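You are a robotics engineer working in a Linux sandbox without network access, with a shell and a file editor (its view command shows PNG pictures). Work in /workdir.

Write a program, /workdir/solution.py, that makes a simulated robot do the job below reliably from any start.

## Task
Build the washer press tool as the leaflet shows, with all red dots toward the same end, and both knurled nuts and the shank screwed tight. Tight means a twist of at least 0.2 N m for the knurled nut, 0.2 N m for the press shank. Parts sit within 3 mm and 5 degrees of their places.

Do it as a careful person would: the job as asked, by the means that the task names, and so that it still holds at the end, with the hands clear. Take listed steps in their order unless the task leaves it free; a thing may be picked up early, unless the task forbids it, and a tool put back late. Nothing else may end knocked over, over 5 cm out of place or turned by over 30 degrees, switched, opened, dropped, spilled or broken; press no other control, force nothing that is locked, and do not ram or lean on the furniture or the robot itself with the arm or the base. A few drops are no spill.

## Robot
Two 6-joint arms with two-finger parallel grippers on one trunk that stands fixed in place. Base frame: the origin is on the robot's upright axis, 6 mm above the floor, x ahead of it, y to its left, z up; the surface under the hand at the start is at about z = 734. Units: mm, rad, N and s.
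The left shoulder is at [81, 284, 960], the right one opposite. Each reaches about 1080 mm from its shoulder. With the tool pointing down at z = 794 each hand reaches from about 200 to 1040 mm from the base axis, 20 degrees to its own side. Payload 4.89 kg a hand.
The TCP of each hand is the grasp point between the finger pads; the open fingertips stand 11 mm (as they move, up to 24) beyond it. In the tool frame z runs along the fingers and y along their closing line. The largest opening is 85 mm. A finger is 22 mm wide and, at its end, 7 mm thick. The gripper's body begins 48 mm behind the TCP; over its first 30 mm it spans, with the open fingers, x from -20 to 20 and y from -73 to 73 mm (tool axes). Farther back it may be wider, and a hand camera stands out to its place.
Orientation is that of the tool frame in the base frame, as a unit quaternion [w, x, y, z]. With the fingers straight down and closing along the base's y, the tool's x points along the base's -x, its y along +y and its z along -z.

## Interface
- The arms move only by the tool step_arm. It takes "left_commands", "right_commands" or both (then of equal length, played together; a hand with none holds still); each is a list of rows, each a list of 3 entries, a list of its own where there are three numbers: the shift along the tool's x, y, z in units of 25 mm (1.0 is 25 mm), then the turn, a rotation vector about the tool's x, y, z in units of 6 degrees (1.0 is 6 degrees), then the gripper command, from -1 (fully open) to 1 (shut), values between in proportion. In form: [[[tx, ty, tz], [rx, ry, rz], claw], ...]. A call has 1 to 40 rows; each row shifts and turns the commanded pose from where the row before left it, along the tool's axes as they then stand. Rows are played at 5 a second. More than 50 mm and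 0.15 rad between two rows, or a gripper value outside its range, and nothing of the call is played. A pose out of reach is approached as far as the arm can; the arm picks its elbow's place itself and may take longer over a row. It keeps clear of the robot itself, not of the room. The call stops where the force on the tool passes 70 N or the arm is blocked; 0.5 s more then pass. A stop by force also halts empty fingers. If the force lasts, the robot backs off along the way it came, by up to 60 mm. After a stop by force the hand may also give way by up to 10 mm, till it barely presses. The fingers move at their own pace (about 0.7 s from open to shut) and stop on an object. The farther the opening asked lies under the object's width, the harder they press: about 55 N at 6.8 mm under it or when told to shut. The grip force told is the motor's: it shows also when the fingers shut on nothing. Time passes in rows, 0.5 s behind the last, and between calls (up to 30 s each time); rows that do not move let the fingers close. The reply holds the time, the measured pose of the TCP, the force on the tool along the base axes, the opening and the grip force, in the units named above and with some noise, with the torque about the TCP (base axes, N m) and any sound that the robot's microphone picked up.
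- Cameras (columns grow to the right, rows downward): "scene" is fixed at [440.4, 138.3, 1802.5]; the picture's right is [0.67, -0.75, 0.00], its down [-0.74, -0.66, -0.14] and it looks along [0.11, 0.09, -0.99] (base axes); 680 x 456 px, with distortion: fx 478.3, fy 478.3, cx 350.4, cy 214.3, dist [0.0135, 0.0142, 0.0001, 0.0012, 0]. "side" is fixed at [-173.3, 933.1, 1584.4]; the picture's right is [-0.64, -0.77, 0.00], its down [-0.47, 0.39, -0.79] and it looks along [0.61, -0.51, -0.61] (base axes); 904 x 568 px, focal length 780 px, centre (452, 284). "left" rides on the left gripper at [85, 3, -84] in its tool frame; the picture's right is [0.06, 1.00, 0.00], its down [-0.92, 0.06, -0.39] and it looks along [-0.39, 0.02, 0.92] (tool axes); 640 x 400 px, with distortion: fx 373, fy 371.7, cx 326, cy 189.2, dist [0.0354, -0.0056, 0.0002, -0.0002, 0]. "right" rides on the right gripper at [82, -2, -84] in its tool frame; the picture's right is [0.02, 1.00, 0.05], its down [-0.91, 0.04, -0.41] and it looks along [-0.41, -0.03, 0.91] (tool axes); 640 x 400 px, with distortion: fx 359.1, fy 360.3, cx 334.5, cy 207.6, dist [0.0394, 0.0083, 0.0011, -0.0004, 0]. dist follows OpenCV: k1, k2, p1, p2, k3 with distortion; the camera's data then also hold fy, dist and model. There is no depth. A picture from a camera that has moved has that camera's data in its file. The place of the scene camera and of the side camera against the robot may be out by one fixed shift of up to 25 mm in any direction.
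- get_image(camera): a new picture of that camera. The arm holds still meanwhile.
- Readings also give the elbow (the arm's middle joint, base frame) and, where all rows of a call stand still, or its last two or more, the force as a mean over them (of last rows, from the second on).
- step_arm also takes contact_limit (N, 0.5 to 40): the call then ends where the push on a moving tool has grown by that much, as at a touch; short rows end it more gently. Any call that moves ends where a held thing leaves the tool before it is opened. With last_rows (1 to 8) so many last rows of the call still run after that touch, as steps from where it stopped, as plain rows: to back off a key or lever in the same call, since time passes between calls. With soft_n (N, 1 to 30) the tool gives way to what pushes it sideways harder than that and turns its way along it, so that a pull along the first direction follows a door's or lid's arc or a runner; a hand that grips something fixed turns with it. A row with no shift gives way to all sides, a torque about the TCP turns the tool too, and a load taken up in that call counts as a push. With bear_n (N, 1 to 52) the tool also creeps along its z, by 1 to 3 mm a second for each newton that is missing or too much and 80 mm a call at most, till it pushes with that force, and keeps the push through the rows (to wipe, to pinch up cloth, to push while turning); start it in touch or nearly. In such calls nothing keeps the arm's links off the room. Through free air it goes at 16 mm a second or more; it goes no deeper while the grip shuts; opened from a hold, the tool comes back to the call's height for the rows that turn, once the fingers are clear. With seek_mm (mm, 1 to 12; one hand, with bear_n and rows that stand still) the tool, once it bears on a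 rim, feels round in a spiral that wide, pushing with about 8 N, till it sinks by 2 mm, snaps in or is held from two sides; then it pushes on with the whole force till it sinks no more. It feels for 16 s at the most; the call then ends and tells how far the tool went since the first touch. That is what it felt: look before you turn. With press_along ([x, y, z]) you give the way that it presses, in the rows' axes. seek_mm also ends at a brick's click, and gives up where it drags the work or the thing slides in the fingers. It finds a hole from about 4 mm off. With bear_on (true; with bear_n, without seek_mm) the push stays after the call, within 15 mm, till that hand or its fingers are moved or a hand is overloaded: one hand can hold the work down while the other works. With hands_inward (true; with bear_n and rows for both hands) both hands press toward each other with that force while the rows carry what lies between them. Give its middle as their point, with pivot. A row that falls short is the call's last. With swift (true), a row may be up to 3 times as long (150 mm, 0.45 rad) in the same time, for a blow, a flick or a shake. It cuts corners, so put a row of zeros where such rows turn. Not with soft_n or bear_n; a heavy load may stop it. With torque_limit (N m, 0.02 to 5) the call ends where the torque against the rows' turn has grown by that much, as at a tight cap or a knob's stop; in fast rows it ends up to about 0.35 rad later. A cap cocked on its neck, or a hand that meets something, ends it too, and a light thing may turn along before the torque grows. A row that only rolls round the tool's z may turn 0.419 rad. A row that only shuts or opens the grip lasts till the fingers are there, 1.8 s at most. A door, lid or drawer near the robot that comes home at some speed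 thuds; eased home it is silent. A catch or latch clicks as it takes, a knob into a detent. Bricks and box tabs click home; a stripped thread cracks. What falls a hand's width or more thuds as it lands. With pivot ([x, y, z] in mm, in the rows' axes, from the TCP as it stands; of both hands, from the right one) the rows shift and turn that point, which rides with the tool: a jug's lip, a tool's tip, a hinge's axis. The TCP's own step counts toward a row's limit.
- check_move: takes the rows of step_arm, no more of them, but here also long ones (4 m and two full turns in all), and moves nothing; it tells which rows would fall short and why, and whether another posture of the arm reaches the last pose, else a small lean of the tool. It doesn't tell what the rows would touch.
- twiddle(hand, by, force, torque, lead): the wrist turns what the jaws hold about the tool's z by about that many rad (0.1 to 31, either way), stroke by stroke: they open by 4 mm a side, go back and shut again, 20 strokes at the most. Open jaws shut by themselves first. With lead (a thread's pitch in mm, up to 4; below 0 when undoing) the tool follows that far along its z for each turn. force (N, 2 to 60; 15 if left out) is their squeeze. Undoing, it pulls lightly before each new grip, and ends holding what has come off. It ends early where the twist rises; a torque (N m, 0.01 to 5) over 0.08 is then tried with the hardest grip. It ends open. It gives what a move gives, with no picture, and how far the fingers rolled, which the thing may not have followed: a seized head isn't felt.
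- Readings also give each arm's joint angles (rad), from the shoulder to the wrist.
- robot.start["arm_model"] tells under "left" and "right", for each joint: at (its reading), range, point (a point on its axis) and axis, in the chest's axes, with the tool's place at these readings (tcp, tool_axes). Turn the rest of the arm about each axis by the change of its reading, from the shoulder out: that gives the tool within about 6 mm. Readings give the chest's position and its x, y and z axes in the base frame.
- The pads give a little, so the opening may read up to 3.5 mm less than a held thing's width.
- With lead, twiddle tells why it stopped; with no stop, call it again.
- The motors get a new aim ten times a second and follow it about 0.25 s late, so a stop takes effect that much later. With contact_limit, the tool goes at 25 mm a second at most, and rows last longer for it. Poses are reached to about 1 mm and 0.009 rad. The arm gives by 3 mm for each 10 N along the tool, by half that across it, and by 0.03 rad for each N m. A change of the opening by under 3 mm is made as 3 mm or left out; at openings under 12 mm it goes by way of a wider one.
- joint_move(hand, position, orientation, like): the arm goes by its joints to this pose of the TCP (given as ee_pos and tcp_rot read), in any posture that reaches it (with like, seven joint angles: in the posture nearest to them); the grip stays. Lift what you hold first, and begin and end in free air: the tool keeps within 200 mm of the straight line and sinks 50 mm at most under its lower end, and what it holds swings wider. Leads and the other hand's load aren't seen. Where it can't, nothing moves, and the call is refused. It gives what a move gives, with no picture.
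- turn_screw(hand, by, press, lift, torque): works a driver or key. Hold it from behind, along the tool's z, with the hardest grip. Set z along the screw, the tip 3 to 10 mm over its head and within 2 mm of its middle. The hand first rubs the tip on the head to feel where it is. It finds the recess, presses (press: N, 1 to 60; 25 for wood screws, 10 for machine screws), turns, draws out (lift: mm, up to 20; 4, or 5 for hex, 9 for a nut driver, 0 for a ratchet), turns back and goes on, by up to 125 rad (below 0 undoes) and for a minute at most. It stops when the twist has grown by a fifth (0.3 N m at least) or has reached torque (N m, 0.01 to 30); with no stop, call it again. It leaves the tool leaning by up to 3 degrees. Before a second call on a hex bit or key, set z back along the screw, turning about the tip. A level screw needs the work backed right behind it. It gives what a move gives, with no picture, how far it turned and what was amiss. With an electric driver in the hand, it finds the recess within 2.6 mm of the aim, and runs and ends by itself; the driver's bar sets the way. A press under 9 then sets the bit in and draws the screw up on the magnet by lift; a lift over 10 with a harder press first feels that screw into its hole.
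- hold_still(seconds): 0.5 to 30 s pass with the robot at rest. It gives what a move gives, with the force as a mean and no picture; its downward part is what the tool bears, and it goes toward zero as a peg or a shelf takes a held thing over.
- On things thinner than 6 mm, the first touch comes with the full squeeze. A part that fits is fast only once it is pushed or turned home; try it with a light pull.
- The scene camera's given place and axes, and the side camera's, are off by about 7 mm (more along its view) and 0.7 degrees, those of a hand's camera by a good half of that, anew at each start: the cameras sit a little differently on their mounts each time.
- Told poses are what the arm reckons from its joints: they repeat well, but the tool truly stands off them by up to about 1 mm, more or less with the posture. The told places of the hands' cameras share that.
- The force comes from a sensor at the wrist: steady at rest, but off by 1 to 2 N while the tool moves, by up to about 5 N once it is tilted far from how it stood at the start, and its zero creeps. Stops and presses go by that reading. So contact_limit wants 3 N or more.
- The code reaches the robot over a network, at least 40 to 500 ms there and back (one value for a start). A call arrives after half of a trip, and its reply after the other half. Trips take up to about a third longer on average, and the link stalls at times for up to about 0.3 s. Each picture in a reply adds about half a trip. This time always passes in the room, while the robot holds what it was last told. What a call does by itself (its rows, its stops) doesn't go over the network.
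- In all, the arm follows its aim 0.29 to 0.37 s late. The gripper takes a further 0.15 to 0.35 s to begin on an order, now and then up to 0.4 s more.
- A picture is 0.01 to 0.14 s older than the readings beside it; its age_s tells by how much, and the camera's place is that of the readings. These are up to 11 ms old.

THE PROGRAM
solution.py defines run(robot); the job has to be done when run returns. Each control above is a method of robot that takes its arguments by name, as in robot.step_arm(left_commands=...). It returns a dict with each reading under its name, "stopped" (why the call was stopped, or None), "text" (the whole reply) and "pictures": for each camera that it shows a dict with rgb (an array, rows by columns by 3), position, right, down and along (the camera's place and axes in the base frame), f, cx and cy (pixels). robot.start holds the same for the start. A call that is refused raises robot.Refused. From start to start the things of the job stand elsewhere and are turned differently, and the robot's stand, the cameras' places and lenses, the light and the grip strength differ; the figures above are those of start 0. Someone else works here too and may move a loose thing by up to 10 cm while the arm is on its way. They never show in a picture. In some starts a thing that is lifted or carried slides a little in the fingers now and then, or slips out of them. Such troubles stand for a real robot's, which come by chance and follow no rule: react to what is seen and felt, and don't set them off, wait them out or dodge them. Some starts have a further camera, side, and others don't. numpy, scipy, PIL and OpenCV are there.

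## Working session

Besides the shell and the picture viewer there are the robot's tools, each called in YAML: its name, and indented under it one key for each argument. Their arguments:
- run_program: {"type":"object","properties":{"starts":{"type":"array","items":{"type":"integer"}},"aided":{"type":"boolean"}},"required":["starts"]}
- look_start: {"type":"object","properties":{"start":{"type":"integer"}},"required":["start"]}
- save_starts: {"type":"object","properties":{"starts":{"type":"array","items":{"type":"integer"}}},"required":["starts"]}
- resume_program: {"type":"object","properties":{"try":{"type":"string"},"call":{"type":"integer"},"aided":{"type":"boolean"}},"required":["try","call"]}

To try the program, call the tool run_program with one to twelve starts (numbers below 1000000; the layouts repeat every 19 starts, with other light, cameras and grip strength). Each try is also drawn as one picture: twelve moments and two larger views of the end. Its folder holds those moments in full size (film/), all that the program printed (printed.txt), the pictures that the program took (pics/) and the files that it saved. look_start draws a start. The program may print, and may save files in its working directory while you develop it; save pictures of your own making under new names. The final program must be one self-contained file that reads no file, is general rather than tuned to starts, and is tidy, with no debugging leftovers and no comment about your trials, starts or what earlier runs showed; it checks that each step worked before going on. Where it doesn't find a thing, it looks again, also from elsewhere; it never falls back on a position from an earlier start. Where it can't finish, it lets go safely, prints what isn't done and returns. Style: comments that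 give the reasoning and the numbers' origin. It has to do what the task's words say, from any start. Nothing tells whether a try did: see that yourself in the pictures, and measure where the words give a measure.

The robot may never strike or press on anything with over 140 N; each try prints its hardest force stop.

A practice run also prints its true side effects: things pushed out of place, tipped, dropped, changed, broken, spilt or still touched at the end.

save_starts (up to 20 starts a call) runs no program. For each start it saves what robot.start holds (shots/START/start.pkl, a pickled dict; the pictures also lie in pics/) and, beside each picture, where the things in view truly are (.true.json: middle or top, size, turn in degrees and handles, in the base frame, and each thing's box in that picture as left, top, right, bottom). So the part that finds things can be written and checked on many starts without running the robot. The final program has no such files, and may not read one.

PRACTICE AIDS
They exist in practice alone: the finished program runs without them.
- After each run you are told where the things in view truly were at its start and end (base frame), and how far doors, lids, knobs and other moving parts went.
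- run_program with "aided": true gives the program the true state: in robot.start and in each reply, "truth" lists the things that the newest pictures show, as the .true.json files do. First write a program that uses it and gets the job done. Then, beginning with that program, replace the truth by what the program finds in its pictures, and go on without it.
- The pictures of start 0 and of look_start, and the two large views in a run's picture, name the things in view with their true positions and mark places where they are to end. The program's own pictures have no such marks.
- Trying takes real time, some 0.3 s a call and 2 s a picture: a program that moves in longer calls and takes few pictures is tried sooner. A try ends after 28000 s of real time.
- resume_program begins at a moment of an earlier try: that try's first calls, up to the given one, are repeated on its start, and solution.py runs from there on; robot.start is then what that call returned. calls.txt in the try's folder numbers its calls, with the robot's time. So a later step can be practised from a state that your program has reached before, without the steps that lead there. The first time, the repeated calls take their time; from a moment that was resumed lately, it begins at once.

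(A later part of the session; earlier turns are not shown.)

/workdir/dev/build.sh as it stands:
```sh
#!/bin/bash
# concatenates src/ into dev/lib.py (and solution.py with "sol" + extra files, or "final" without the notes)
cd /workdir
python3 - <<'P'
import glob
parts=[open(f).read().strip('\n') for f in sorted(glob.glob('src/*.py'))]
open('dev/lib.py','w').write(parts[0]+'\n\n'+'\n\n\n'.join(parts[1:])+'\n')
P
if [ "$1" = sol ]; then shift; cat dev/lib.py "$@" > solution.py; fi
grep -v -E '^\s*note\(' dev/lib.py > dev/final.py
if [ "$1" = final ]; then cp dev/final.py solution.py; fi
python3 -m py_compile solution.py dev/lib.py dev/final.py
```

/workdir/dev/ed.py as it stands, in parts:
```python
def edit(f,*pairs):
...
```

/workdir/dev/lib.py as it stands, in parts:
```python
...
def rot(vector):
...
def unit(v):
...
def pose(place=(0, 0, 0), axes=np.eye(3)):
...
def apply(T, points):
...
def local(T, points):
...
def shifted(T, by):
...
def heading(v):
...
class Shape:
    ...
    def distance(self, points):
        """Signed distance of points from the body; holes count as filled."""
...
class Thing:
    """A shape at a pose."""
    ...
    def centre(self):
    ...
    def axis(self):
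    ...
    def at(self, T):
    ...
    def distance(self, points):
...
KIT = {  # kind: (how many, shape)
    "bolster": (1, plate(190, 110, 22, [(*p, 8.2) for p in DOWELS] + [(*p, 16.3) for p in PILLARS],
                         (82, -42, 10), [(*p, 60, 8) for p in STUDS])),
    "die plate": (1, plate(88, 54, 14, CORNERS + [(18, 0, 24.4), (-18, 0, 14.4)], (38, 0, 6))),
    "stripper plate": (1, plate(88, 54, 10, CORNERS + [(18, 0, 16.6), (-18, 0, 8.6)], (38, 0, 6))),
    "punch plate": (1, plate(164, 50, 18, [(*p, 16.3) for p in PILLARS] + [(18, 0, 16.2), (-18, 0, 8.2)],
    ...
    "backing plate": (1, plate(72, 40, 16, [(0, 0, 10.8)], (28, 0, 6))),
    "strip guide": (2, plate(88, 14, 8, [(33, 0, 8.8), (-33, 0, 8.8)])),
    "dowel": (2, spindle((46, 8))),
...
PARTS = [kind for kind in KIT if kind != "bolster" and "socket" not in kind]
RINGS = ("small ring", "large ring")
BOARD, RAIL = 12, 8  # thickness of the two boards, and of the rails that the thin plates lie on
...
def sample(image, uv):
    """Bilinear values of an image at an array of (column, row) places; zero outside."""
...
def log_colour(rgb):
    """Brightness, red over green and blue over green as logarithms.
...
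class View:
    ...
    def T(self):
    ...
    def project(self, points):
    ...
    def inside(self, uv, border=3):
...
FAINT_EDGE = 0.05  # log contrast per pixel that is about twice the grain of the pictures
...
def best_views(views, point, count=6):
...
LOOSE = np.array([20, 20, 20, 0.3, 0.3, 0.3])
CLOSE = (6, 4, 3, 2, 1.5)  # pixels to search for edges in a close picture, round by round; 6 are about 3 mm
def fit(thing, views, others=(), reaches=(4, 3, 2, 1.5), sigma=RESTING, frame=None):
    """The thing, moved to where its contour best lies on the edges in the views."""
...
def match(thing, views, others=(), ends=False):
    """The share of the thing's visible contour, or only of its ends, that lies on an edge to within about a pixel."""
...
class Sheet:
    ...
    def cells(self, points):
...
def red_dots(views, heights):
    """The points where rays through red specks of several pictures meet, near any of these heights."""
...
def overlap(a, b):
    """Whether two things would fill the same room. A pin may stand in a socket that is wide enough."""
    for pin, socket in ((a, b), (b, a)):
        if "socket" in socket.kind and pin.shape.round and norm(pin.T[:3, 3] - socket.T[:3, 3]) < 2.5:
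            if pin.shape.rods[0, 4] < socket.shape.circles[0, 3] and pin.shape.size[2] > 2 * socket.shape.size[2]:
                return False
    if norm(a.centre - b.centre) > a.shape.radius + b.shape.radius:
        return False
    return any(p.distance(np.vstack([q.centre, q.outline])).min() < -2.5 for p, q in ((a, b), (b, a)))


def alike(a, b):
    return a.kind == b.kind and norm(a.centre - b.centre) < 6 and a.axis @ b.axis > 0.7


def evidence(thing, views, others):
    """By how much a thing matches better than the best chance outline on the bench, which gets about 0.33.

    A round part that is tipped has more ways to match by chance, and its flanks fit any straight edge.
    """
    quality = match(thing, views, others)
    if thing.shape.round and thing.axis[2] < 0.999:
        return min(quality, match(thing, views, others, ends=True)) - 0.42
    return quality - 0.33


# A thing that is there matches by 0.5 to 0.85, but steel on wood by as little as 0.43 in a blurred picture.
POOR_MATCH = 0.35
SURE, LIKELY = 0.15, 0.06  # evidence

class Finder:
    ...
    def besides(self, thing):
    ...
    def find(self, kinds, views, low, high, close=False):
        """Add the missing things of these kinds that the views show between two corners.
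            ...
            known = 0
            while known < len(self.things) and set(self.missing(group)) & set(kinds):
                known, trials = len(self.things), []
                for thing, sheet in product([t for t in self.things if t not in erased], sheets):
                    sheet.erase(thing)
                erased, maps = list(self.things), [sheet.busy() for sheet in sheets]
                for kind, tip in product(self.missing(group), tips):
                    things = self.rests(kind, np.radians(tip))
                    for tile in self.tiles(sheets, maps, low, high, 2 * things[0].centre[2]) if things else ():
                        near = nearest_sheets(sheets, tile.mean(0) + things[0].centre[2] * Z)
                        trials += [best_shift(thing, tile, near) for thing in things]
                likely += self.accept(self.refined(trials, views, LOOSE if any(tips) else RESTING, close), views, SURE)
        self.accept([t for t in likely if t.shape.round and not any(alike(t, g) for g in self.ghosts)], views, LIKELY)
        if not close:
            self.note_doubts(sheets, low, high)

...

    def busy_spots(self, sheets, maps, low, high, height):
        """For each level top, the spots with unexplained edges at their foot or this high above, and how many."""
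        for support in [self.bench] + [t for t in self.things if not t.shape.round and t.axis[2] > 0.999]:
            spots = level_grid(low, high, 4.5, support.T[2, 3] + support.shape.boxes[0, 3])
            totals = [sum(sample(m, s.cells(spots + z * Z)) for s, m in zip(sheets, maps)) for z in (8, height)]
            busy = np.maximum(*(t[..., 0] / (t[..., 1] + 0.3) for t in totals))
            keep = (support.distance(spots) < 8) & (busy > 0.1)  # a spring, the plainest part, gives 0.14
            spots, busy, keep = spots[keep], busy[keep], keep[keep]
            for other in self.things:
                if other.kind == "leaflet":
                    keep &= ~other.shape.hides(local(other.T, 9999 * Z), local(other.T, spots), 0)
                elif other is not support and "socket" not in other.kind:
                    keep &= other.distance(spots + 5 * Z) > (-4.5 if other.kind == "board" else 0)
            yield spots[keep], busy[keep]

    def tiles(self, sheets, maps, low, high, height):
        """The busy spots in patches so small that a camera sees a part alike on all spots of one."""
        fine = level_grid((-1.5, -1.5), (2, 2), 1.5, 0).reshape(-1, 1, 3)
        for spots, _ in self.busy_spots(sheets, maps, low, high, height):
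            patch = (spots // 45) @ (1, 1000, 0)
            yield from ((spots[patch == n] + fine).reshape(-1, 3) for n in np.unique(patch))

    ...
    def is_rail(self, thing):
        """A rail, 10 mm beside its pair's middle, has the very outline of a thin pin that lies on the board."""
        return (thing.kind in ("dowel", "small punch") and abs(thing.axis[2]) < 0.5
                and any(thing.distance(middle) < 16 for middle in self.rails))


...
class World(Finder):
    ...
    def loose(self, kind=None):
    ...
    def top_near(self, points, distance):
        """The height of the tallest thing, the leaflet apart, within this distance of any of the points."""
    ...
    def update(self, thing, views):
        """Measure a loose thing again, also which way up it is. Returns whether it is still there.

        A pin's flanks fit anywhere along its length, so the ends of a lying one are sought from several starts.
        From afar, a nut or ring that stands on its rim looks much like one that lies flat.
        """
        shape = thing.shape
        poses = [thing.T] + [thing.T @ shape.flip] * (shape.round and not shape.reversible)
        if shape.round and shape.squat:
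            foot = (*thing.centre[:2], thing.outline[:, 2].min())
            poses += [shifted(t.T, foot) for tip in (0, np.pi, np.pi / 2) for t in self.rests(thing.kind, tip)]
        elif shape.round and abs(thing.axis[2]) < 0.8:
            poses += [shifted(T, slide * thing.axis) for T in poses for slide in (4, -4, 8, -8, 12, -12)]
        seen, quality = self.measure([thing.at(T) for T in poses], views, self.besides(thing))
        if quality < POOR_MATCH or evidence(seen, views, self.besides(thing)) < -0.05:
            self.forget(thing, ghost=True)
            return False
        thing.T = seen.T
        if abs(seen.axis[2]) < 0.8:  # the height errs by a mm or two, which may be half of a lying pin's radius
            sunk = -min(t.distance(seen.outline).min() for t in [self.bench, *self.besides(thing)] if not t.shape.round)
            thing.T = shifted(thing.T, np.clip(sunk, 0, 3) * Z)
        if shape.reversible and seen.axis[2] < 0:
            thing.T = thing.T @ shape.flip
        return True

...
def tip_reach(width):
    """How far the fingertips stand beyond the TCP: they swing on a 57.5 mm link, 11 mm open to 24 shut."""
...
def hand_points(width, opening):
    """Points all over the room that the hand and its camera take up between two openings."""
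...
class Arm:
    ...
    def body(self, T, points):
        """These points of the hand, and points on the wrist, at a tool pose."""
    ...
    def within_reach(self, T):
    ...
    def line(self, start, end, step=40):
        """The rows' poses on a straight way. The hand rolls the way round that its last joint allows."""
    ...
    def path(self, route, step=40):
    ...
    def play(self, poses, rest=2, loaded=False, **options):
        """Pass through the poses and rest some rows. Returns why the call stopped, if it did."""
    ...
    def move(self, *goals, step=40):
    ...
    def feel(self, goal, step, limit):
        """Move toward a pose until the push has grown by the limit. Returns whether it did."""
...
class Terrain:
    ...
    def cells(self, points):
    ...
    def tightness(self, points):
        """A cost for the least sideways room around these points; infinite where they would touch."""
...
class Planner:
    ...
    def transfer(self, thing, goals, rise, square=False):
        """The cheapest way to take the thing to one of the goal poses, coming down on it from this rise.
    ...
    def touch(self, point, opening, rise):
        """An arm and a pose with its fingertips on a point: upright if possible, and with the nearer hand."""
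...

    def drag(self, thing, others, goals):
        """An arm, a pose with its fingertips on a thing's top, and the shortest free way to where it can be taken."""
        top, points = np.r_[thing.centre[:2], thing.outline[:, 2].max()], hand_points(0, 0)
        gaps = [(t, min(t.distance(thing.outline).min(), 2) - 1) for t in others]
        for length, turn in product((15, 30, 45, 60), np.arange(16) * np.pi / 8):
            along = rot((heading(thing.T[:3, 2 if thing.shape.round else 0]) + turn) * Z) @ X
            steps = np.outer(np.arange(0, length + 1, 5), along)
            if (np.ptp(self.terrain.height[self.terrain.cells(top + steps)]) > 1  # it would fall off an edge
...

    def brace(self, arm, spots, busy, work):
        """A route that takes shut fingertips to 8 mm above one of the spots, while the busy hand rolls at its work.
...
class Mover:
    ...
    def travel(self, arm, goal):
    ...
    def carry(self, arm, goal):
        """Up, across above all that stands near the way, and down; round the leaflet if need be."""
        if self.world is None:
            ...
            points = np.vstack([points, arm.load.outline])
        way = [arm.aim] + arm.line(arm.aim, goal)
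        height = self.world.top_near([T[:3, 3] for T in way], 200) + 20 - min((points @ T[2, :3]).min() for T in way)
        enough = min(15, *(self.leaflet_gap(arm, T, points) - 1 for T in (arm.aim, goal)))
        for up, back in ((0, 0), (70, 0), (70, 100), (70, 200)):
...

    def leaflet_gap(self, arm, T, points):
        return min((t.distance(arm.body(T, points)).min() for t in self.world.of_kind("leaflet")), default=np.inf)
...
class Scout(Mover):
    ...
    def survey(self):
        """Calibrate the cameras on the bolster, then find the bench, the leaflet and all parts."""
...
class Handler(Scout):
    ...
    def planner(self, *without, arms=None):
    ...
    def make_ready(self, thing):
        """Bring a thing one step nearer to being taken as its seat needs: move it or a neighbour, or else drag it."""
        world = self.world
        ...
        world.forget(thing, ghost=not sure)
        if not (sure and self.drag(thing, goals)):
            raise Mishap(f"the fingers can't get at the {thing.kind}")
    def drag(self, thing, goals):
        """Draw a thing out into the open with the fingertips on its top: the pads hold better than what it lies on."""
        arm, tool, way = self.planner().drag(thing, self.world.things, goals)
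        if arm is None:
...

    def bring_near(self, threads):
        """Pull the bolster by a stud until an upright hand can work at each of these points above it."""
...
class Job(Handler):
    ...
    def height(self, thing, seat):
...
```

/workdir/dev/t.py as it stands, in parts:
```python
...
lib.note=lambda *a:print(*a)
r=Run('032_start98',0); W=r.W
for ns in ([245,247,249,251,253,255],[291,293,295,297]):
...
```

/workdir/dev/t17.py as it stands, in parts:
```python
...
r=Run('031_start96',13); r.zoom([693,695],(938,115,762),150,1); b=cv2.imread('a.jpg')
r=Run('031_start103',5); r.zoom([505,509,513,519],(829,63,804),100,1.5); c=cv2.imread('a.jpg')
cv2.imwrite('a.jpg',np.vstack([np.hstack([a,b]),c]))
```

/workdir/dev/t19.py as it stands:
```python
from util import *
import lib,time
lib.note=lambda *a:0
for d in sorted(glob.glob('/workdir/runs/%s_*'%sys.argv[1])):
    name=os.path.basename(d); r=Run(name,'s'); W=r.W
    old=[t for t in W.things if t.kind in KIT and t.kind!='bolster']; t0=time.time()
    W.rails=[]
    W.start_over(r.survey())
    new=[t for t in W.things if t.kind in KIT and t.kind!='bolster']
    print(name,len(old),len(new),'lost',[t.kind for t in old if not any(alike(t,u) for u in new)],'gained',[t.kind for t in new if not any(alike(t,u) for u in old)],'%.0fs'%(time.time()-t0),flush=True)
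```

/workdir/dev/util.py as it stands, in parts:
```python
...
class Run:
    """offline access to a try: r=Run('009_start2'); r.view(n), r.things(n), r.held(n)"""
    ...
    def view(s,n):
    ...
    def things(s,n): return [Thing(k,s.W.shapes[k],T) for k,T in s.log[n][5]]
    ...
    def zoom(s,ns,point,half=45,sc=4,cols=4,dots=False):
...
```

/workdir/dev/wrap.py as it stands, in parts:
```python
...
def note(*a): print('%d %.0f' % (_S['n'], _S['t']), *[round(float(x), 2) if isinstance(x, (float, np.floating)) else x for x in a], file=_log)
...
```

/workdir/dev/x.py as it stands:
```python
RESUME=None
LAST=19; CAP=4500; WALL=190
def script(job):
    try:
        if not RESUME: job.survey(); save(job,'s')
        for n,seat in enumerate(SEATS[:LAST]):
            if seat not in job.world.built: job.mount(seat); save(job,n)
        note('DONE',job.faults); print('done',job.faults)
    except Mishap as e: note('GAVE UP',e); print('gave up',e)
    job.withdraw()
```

```bash
cd /workdir/dev && cat > e.py <<'E'
from ed import edit
edit('src/40_find.py',
'''    """Whether two things would fill the same room. A pin may stand in a socket that is wide enough."""
    for pin''','''    """Whether two things would fill the same room. A pin may stand in a socket that is wide enough, or in a hole."""
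    def enters(thing, body):
        points = local(body.T, np.vstack([thing.centre, thing.outline]))
        if not (body.shape.round or thing.shape.round and thing.shape.squat):
            holes = body.shape.circles
            points = points[(norm(points[:, None, :2] - holes[:, :2], axis=2) > holes[:, 3] / 2 + 1.5).all(1)]
        return body.shape.distance(points).min(initial=0) < -2.5

    for pin''',
('    if norm(a.centre - b.centre) > a.shape.radius','\n\ndef alike'),
'''    return norm(a.centre - b.centre) < a.shape.radius + b.shape.radius and (enters(a, b) or enters(b, a))
''',
('def evidence(','\n\n# A thing that is there'),
'''def stands_out(thing, view):
    """Whether a round part has one hue all along its axis, and another 3 mm outside its flanks and ends."""
    radius, half, sight = *thing.shape.size[1:] / 2, unit(thing.centre - view.eye)
    side, both = np.cross(thing.axis, sight), np.array([[1], [-1]])
    inner = thing.centre + np.outer(np.linspace(3 - half, half - 3, 5), thing.axis)
    ends = thing.centre + both * thing.axis * (half + (3 + radius * abs(sight @ thing.axis)) / max(norm(side), 0.3))
    uv = view.project(np.vstack([inner, ends, *inner[:, None] + both * (radius + 3) * unit(side)]))
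    hues = log_colour(sample(view.smooth, uv[None]))[0, :, 1:]
    hues = hues @ unit(hues[:5].mean(0) - hues[5:].mean(0))
    return view.inside(uv).all() and hues[:5].min() - hues[5:].max() > FAINT_EDGE


def evidence(thing, views, others):
    """By how much a thing matches better than the best chance outline on the bench, which gets about 0.33.

    A round part that is tipped has more ways to match by chance, and its flanks fit any straight edge.
    Its gleam may also outshine its true flanks, so its hue counts too.
    """
    quality = match(thing, views, others)
    if thing.shape.round and thing.axis[2] < 0.999:
        hue = sum(stands_out(thing, view) / len(views) for view in views if abs(thing.axis[2]) < 0.3)
        return min(quality, match(thing, views, others, ends=True)) + 0.2 * hue - 0.42
    return quality - 0.33
''',
'''                    for tile in self.tiles(sheets, maps, low, high, 2 * things[0].centre[2]) if things else ():
''','''                    for tile in self.tiles(sheets, maps, low, high, things[0]) if things else ():
''',
'''    def busy_spots(self, sheets, maps, low, high, height):
        """For each level top, the spots with unexplained edges at their foot or this high above, and how many."""
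''','''    def busy_spots(self, sheets, maps, low, high, height, least=0.1):
        """For each level top, the spots with unexplained edges at their foot or this high above, and how many."""
''',
'''(busy > 0.1)  # a spring, the plainest part, gives 0.14''','''(busy > least)''',
'''    def tiles(self, sheets, maps, low, high, height):''','''    def tiles(self, sheets, maps, low, high, thing):''',
'''        for spots, _ in self.busy_spots(sheets, maps, low, high, height):
''','''        # A spring, the plainest part, makes a spot busy by 0.14; the end of a thin pin that lies, by 0.09.
        least = 0.06 if thing.kind in THIN_PINS and abs(thing.axis[2]) < 0.1 else 0.1
        for spots, _ in self.busy_spots(sheets, maps, low, high, 2 * thing.centre[2], least):
''',
'''thing.kind in ("dowel", "small punch") and abs''','''thing.kind in THIN_PINS and abs''')
edit('src/20_parts.py','''RINGS = ("small ring", "large ring")''','''RINGS, THIN_PINS = ("small ring", "large ring"), ("dowel", "small punch")''')
edit('src/45_world.py','''        if quality < POOR_MATCH or evidence(seen, views, self.besides(thing)) < -0.05:
''','''        if evidence(seen, views, self.besides(thing)) < (LIKELY if quality < POOR_MATCH else -0.05):
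''')
edit('src/60_plan.py',('    def drag(','    def brace('),
'''    def slide(self, thing, others, goals):
        """An arm, a pose with its fingertips behind a thing or on it, and the shortest way to where it can be taken."""
        outline, points = thing.outline, hand_points(0, 0)
        gaps = [(t, min(t.distance(outline).min(), 2) - 1) for t in others]
        for length, turn in product((15, 30, 45, 60, 90), np.arange(16) * np.pi / 8):
            along = rot((heading(thing.T[:3, 2 if thing.shape.round else 0]) + turn) * Z) @ X
            steps = np.outer(np.arange(0, length + 1, 5), along)
            ground = self.terrain.height[self.terrain.cells(thing.centre + steps)]
            if np.ptp(ground) > 1 or any(t.distance(outline + steps[:, None]).min() < gap for t, gap in gaps):
                continue
            # The shut fingertips reach up to 14 mm from their middle.
            behind = np.r_[thing.centre[:2], ground[0]] + (((outline - thing.centre) @ along).min() - 15) * along
            for point, slack in ((behind, 6), (np.r_[thing.centre[:2], outline[:, 2].max()] + 5 * along, 0)):
                arm, tool = self.touch(point, 0, 30)
                if (arm and all(norm((tool - old)[:3, 3]) > 4 for old in self.tried)
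                        and all(self.terrain.tightness(arm.body(shifted(tool, s + slack * along + 2 * Z), points))
                                < np.inf for s in steps)
                        and all(self.transfer(thing.at(shifted(thing.T, s)), goals, 30) for s in steps[-2:])):
                    return arm, tool, steps[-1] + slack * along
        return None, None, None

''')
edit('src/75_handle.py','or else drag it."""','or else slide it."""','self.drag(thing, goals)','self.slide(thing, goals)',
('    def drag(','    def bring_near'),
'''    def slide(self, thing, goals):
        """Push a thing out into the open with the shut fingertips, or draw it there by its top."""
        arm, tool, way = self.planner().slide(thing, self.world.things, goals)
        if arm is None:
            return False
        self.tried.append(tool)
        arm.opening = 0
        below_top = thing.outline[:, 2].max() - apply(tool, tip_reach(0) * Z)[2]
        self.travel(arm, shifted(tool, (below_top + 15) * Z))
        if arm.feel(shifted(tool, -5 * Z), 2, 4) or below_top > 4:
            start = shifted(arm.aim, (max((tool - arm.aim)[2, 3], 0) + 2 if below_top > 4 else -1.5) * Z)
            arm.play(arm.path((arm.aim, start, shifted(start, way)), 3), contact_limit=20)
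        note("dragged", thing.kind, thing.centre, way, below_top, (arm.T - tool)[:3, 3], arm.force)
        arm.move(arm.within_reach(shifted(arm.aim, 35 * Z - 3 * unit(way))), step=10)
        return True

''')
edit('src/65_move.py',
'''        """Up, across above all that stands near the way, and down; round the leaflet if need be."""''',
'''        """Up, across above all that stands near the way, and down; round the leaflet if need be."""''',
'''        height = self.world.top_near([T[:3, 3] for T in way], 200) + 20 - min((points @ T[2, :3]).min() for T in way)
''','''        height = self.safe_height(way, points)
''',
'''    def leaflet_gap(''','''    def safe_height(self, way, points):
        """The TCP's height at which each of these points passes 20 mm above all that stands within 40 mm of it.

        It is no higher, as a part that slips out then bounces less far; but it clears a spring that stands anywhere.
        """
        world, spots, offsets = self.world, [T[:3, 3] for T in way], np.vstack([points @ T[:3, :3].T for T in way])
        spread, spring = norm(offsets[:, :2], axis=1), world.level + world.shapes["spring"].size[2]
        return max(max(world.top_near(spots, radius + 70), spring) + 20 - offsets[spread >= radius, 2].min()
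                   for radius in np.arange(0, spread.max(), 30))

    def leaflet_gap(''')
E
python3 e.py && ./build.sh && python3 lint.py; awk 'length>120' final.py; sed -i 's/planner().drag/planner().slide/; s/%.0fs.%(time.time()-t0),flush/%.0fs'"'"'%(time.time()-t0),tool is not None and local(W.bolster.T,apply(tool,24*Z)),flush/' t20.py
cat > t21.py <<'E'
from util import *
import lib,time
lib.note=lambda *a:a[0]=='found' and print(*a)
for name,st,n,kind in (('032_start98',0,242,'dowel'),('032_start98',0,121,'dowel'),('032_start104',1,217,'die plate'),('032_start99',0,157,'dowel'),('032_start100',12,482,'spring'),('031_start103',5,502,'strip guide')):
    try: r=Run(name,st)
    except: r=Run(name)
    W=r.W
    ns=[j for j in sorted(r.log) if j>n][:6]; V=[r.view(j) for j in ns]
    for t in W.loose(kind): W.things.remove(t)
    c=np.mean([v.eye for v in V],0)+(80,0,0); t0=time.time(); print(name,kind)
    W.find([kind],V,c-230,c+230); print('%.0fs'%(time.time()-t0),flush=True)
E
(OMP_NUM_THREADS=1 timeout 500 python3 t20.py > o1 2>&1 &  OMP_NUM_THREADS=1 timeout 500 python3 t21.py > o2 2>&1; wait); cat o1 o2
```

```text
unused run
undefined set()
031_start98 strip guide [-65.46 -63.46   3.6 ] [-0.  0.  1.] -> right [ -1.54 -29.96   0.  ] 3s [-65.72 -68.46   7.63]
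031_start106 small ring [18.68 -6.62 44.69] [0. 0. 1.] -> right [-3.34 20.73 -0.  ] 0s [ 11.69 -29.27  39.13]
031_start106 strip guide [-35.09 -45.47  26.7 ] [ 0. -0.  1.] -> right [-21.    -0.03  -0.  ] 1s [ 25.56 -45.37  22.97]
031_start107 dowel [39.8  35.07 22.84] [-0.49 -0.87 -0.02] -> left [-31.41  17.59   0.  ] 22s [55.86 26.08 20.79]
031_start110 strip guide [ -6.28 -40.57  27.07] [0.03 1.   0.05] -> left [-14.01  -5.36   0.  ] 1s [-10.95 -42.36  34.28]
032_start98 dowel
found dowel [687.55 -97.28 738.67] [-0.17  0.98 -0.  ] 0.1213740118399797
6s
032_start98 dowel
found dowel [ 575.07 -259.71  766.48] [0. 0. 1.] 0.26247927655634645
1s
032_start104 die plate
24s
032_start99 dowel
7s
032_start100 spring
9s
031_start103 strip guide
found strip guide [829.11  63.13 804.36] [ 0.   -0.37  0.93] 0.3542275322371093
23s
```

```bash
cd /workdir/dev && cat > e.py <<'E'
from ed import edit
edit('src/65_move.py',
'''        way = [arm.aim] + arm.line(arm.aim, goal)
        height = self.safe_height(way, points)
''','''        height = self.safe_height(arm, [arm.aim] + arm.line(arm.aim, goal), points)
''',
('    def safe_height(','    def leaflet_gap('),'''    def safe_height(self, arm, way, points):
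        """The TCP's height at which each of these points passes 20 mm above all near it, and above a stray spring.

        A load keeps lower than an empty hand, as a part that slips out then bounces less far.
        """
        world, spots, margin = self.world, [T[:3, 3] for T in way], 70 if arm.load else 200
        offsets = np.vstack([arm.body(T, points) - T[:3, 3] for T in way])
        spread, spring = norm(offsets[:, :2], axis=1), world.level + world.shapes["spring"].size[2]
        return max(max(world.top_near(spots, radius + margin), spring) + 20 - offsets[spread >= radius, 2].min()
                   for radius in np.arange(0, spread.max(), 30))

'''))
E
sed -i 's/^'"'''"'))$/'"'''"')/' e.py; python3 e.py && ./build.sh && cat > t.py <<'E'
from util import *
import lib
lib.note=lambda *a:print(*a)
r=Run('032_start104',1); W=r.W
ns=[j for j in sorted(r.log) if j>217][:6]; V=[r.view(j) for j in ns]
for t in W.loose('die plate'): W.things.remove(t)
print([(d,min(t.distance(d) for t in W.things)) for d in red_dots(V,np.arange(W.level+5,W.level+85,1.5))])
t=Thing('die plate',W.shapes['die plate'],pose((734,-169,768.5),rot(np.radians(-139)*Z))); t=fit(t,V,W.things,CLOSE,LOOSE)
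print(t.centre,evidence(t,V,W.things),[k.kind for k in W.things if k.kind in KIT and overlap(t,k)],apply(t.T,t.shape.dot[:3]))
for k in W.built.values(): print(local(t.T,k.centre))
r.zoom(ns,t.centre,70,2,3)
E
OMP_NUM_THREADS=1 python3 t.py
```

```text
[(array([ 647.97, -211.96,  767.7 ]), np.float64(0.051921480337306036)), (array([ 959.25, -208.07,  802.88]), np.float64(-3.134251853533968)), (array([ 706.84, -193.7 ,  780.76]), np.float64(8.107401046701186)), (array([ 913.  , -395.41,  776.95]), np.float64(-0.5654555649010291)), (array([598.06, -23.75, 761.72]), np.float64(-1.2047312871363136)), (array([ 961.75, -127.11,  782.49]), np.float64(-0.6764518132663824))]
[ 733.89 -170.22  773.9 ] 0.4691491399893502 ['bolster'] [ 706.94 -193.57  780.51]
[49.63 35.77 10.53]
[-14.29   1.7   10.65]
```

View /workdir/dev/a.jpg

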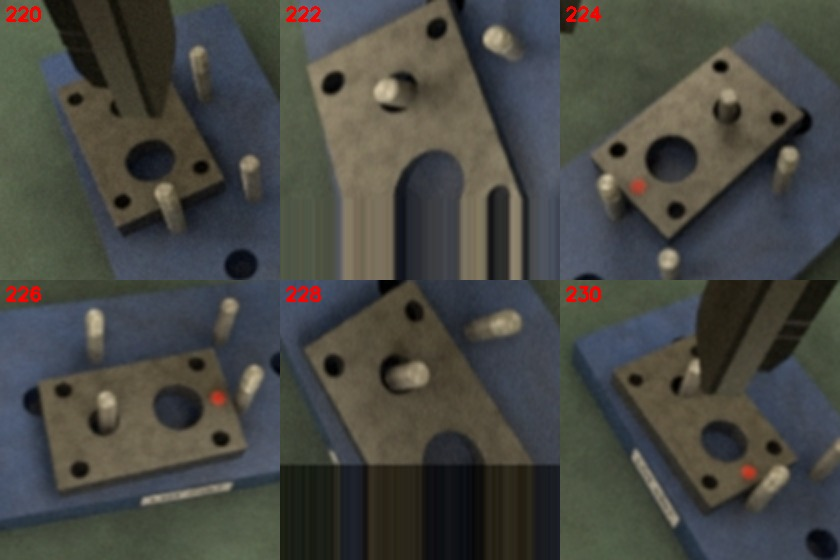

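```bash
cd /workdir/dev && cat >> t.py <<'E'
b=W.bolster; print(b.distance(t.outline).min(), t.distance(b.outline).min(), local(b.T,t.outline[b.distance(t.outline).argmin()]), local(t.T,b.outline[t.distance(b.outline).argmin()]),W.scale,b.T[:3,3],W.level)
print(local(b.T,t.T[:3,3]),t.axis)
E
OMP_NUM_THREADS=1 python3 t.py | tail -2
```

```text
-0.40233065528866163 -0.3382914894675082 [-54.64 -47.14  20.24] [-15.97  -1.78   0.34] 0.938505797114187 [ 732.81 -195.94  747.  ] 746.9823059272436
[-16.6  -19.66  20.33] [-0.  0.  1.]
```

```bash
cd /workdir/dev && cat > e.py <<'E'
from ed import edit
edit('src/40_find.py','np.vstack([thing.centre, thing.outline]))','np.vstack([apply(thing.T, thing.shape.mids), thing.outline]))')
E
python3 e.py && ./build.sh && cat > t22.py <<'E'
# false finds: hide nothing, but ask for one more of each round kind than there is
from util import *
import lib,time
lib.note=lambda *a:a[0]=='found' and print('   ',*a,flush=True)
for name in sys.argv[1:]:
    r=Run(name,'s'); W=r.W; V=r.survey(); t0=time.time(); n=len(W.things)
    for k in PARTS: lib.KIT[k]=(lib.KIT[k][0]+1,lib.KIT[k][1])
    eyes=np.array([v.eye for v in V]); kinds=[k for k in PARTS if W.shapes[k].round]
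    W.find(kinds,V,eyes.min(0)-100,eyes.max(0)+(250,100,0))
    for k in PARTS: lib.KIT[k]=(lib.KIT[k][0]-1,lib.KIT[k][1])
    print(name,'%.0fs'%(time.time()-t0),[(t.kind,round(np.mean([stands_out(t,v) for v in best_views(V,t.centre)]),2)) for t in W.things[n:]],flush=True)
E
(OMP_NUM_THREADS=1 timeout 560 python3 t22.py 030_start96 030_start98 030_start103 030_start109 > o1 2>&1 &  (OMP_NUM_THREADS=1 timeout 150 python3 t21.py;  OMP_NUM_THREADS=1 timeout 420 python3 t19.py 032) > o2 2>&1; wait); cat o1 o2
```

```text
030_start96 295s []
032_start98 dowel
found dowel [687.55 -97.28 738.67] [-0.17  0.98 -0.  ] 0.1213740118399797
6s
032_start98 dowel
found dowel [ 575.07 -259.71  766.48] [0. 0. 1.] 0.26247927655634645
1s
032_start104 die plate
found die plate [ 733.88 -170.22  773.91] [-0.  0.  1.] 0.46894162643528153
0s
032_start99 dowel
6s
032_start100 spring
9s
031_start103 strip guide
found strip guide [829.11  63.13 804.36] [ 0.   -0.37  0.93] 0.3542275322371093
22s
032_start100 25 25 lost [] gained [] 59s
032_start103 25 25 lost [] gained [] 56s
032_start104 25 25 lost [] gained [] 56s
032_start106 25 25 lost [] gained [] 62s
032_start107 25 25 lost [] gained [] 56s
032_start110 25 25 lost [] gained [] 52s
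032_start97 25 25 lost [] gained [] 58s
```

```bash
cd /workdir && dev/build.sh sol dev/wrap.py dev/x.py && cp -r src /tmp/src_ctx9b
```

```text
(no output)
```

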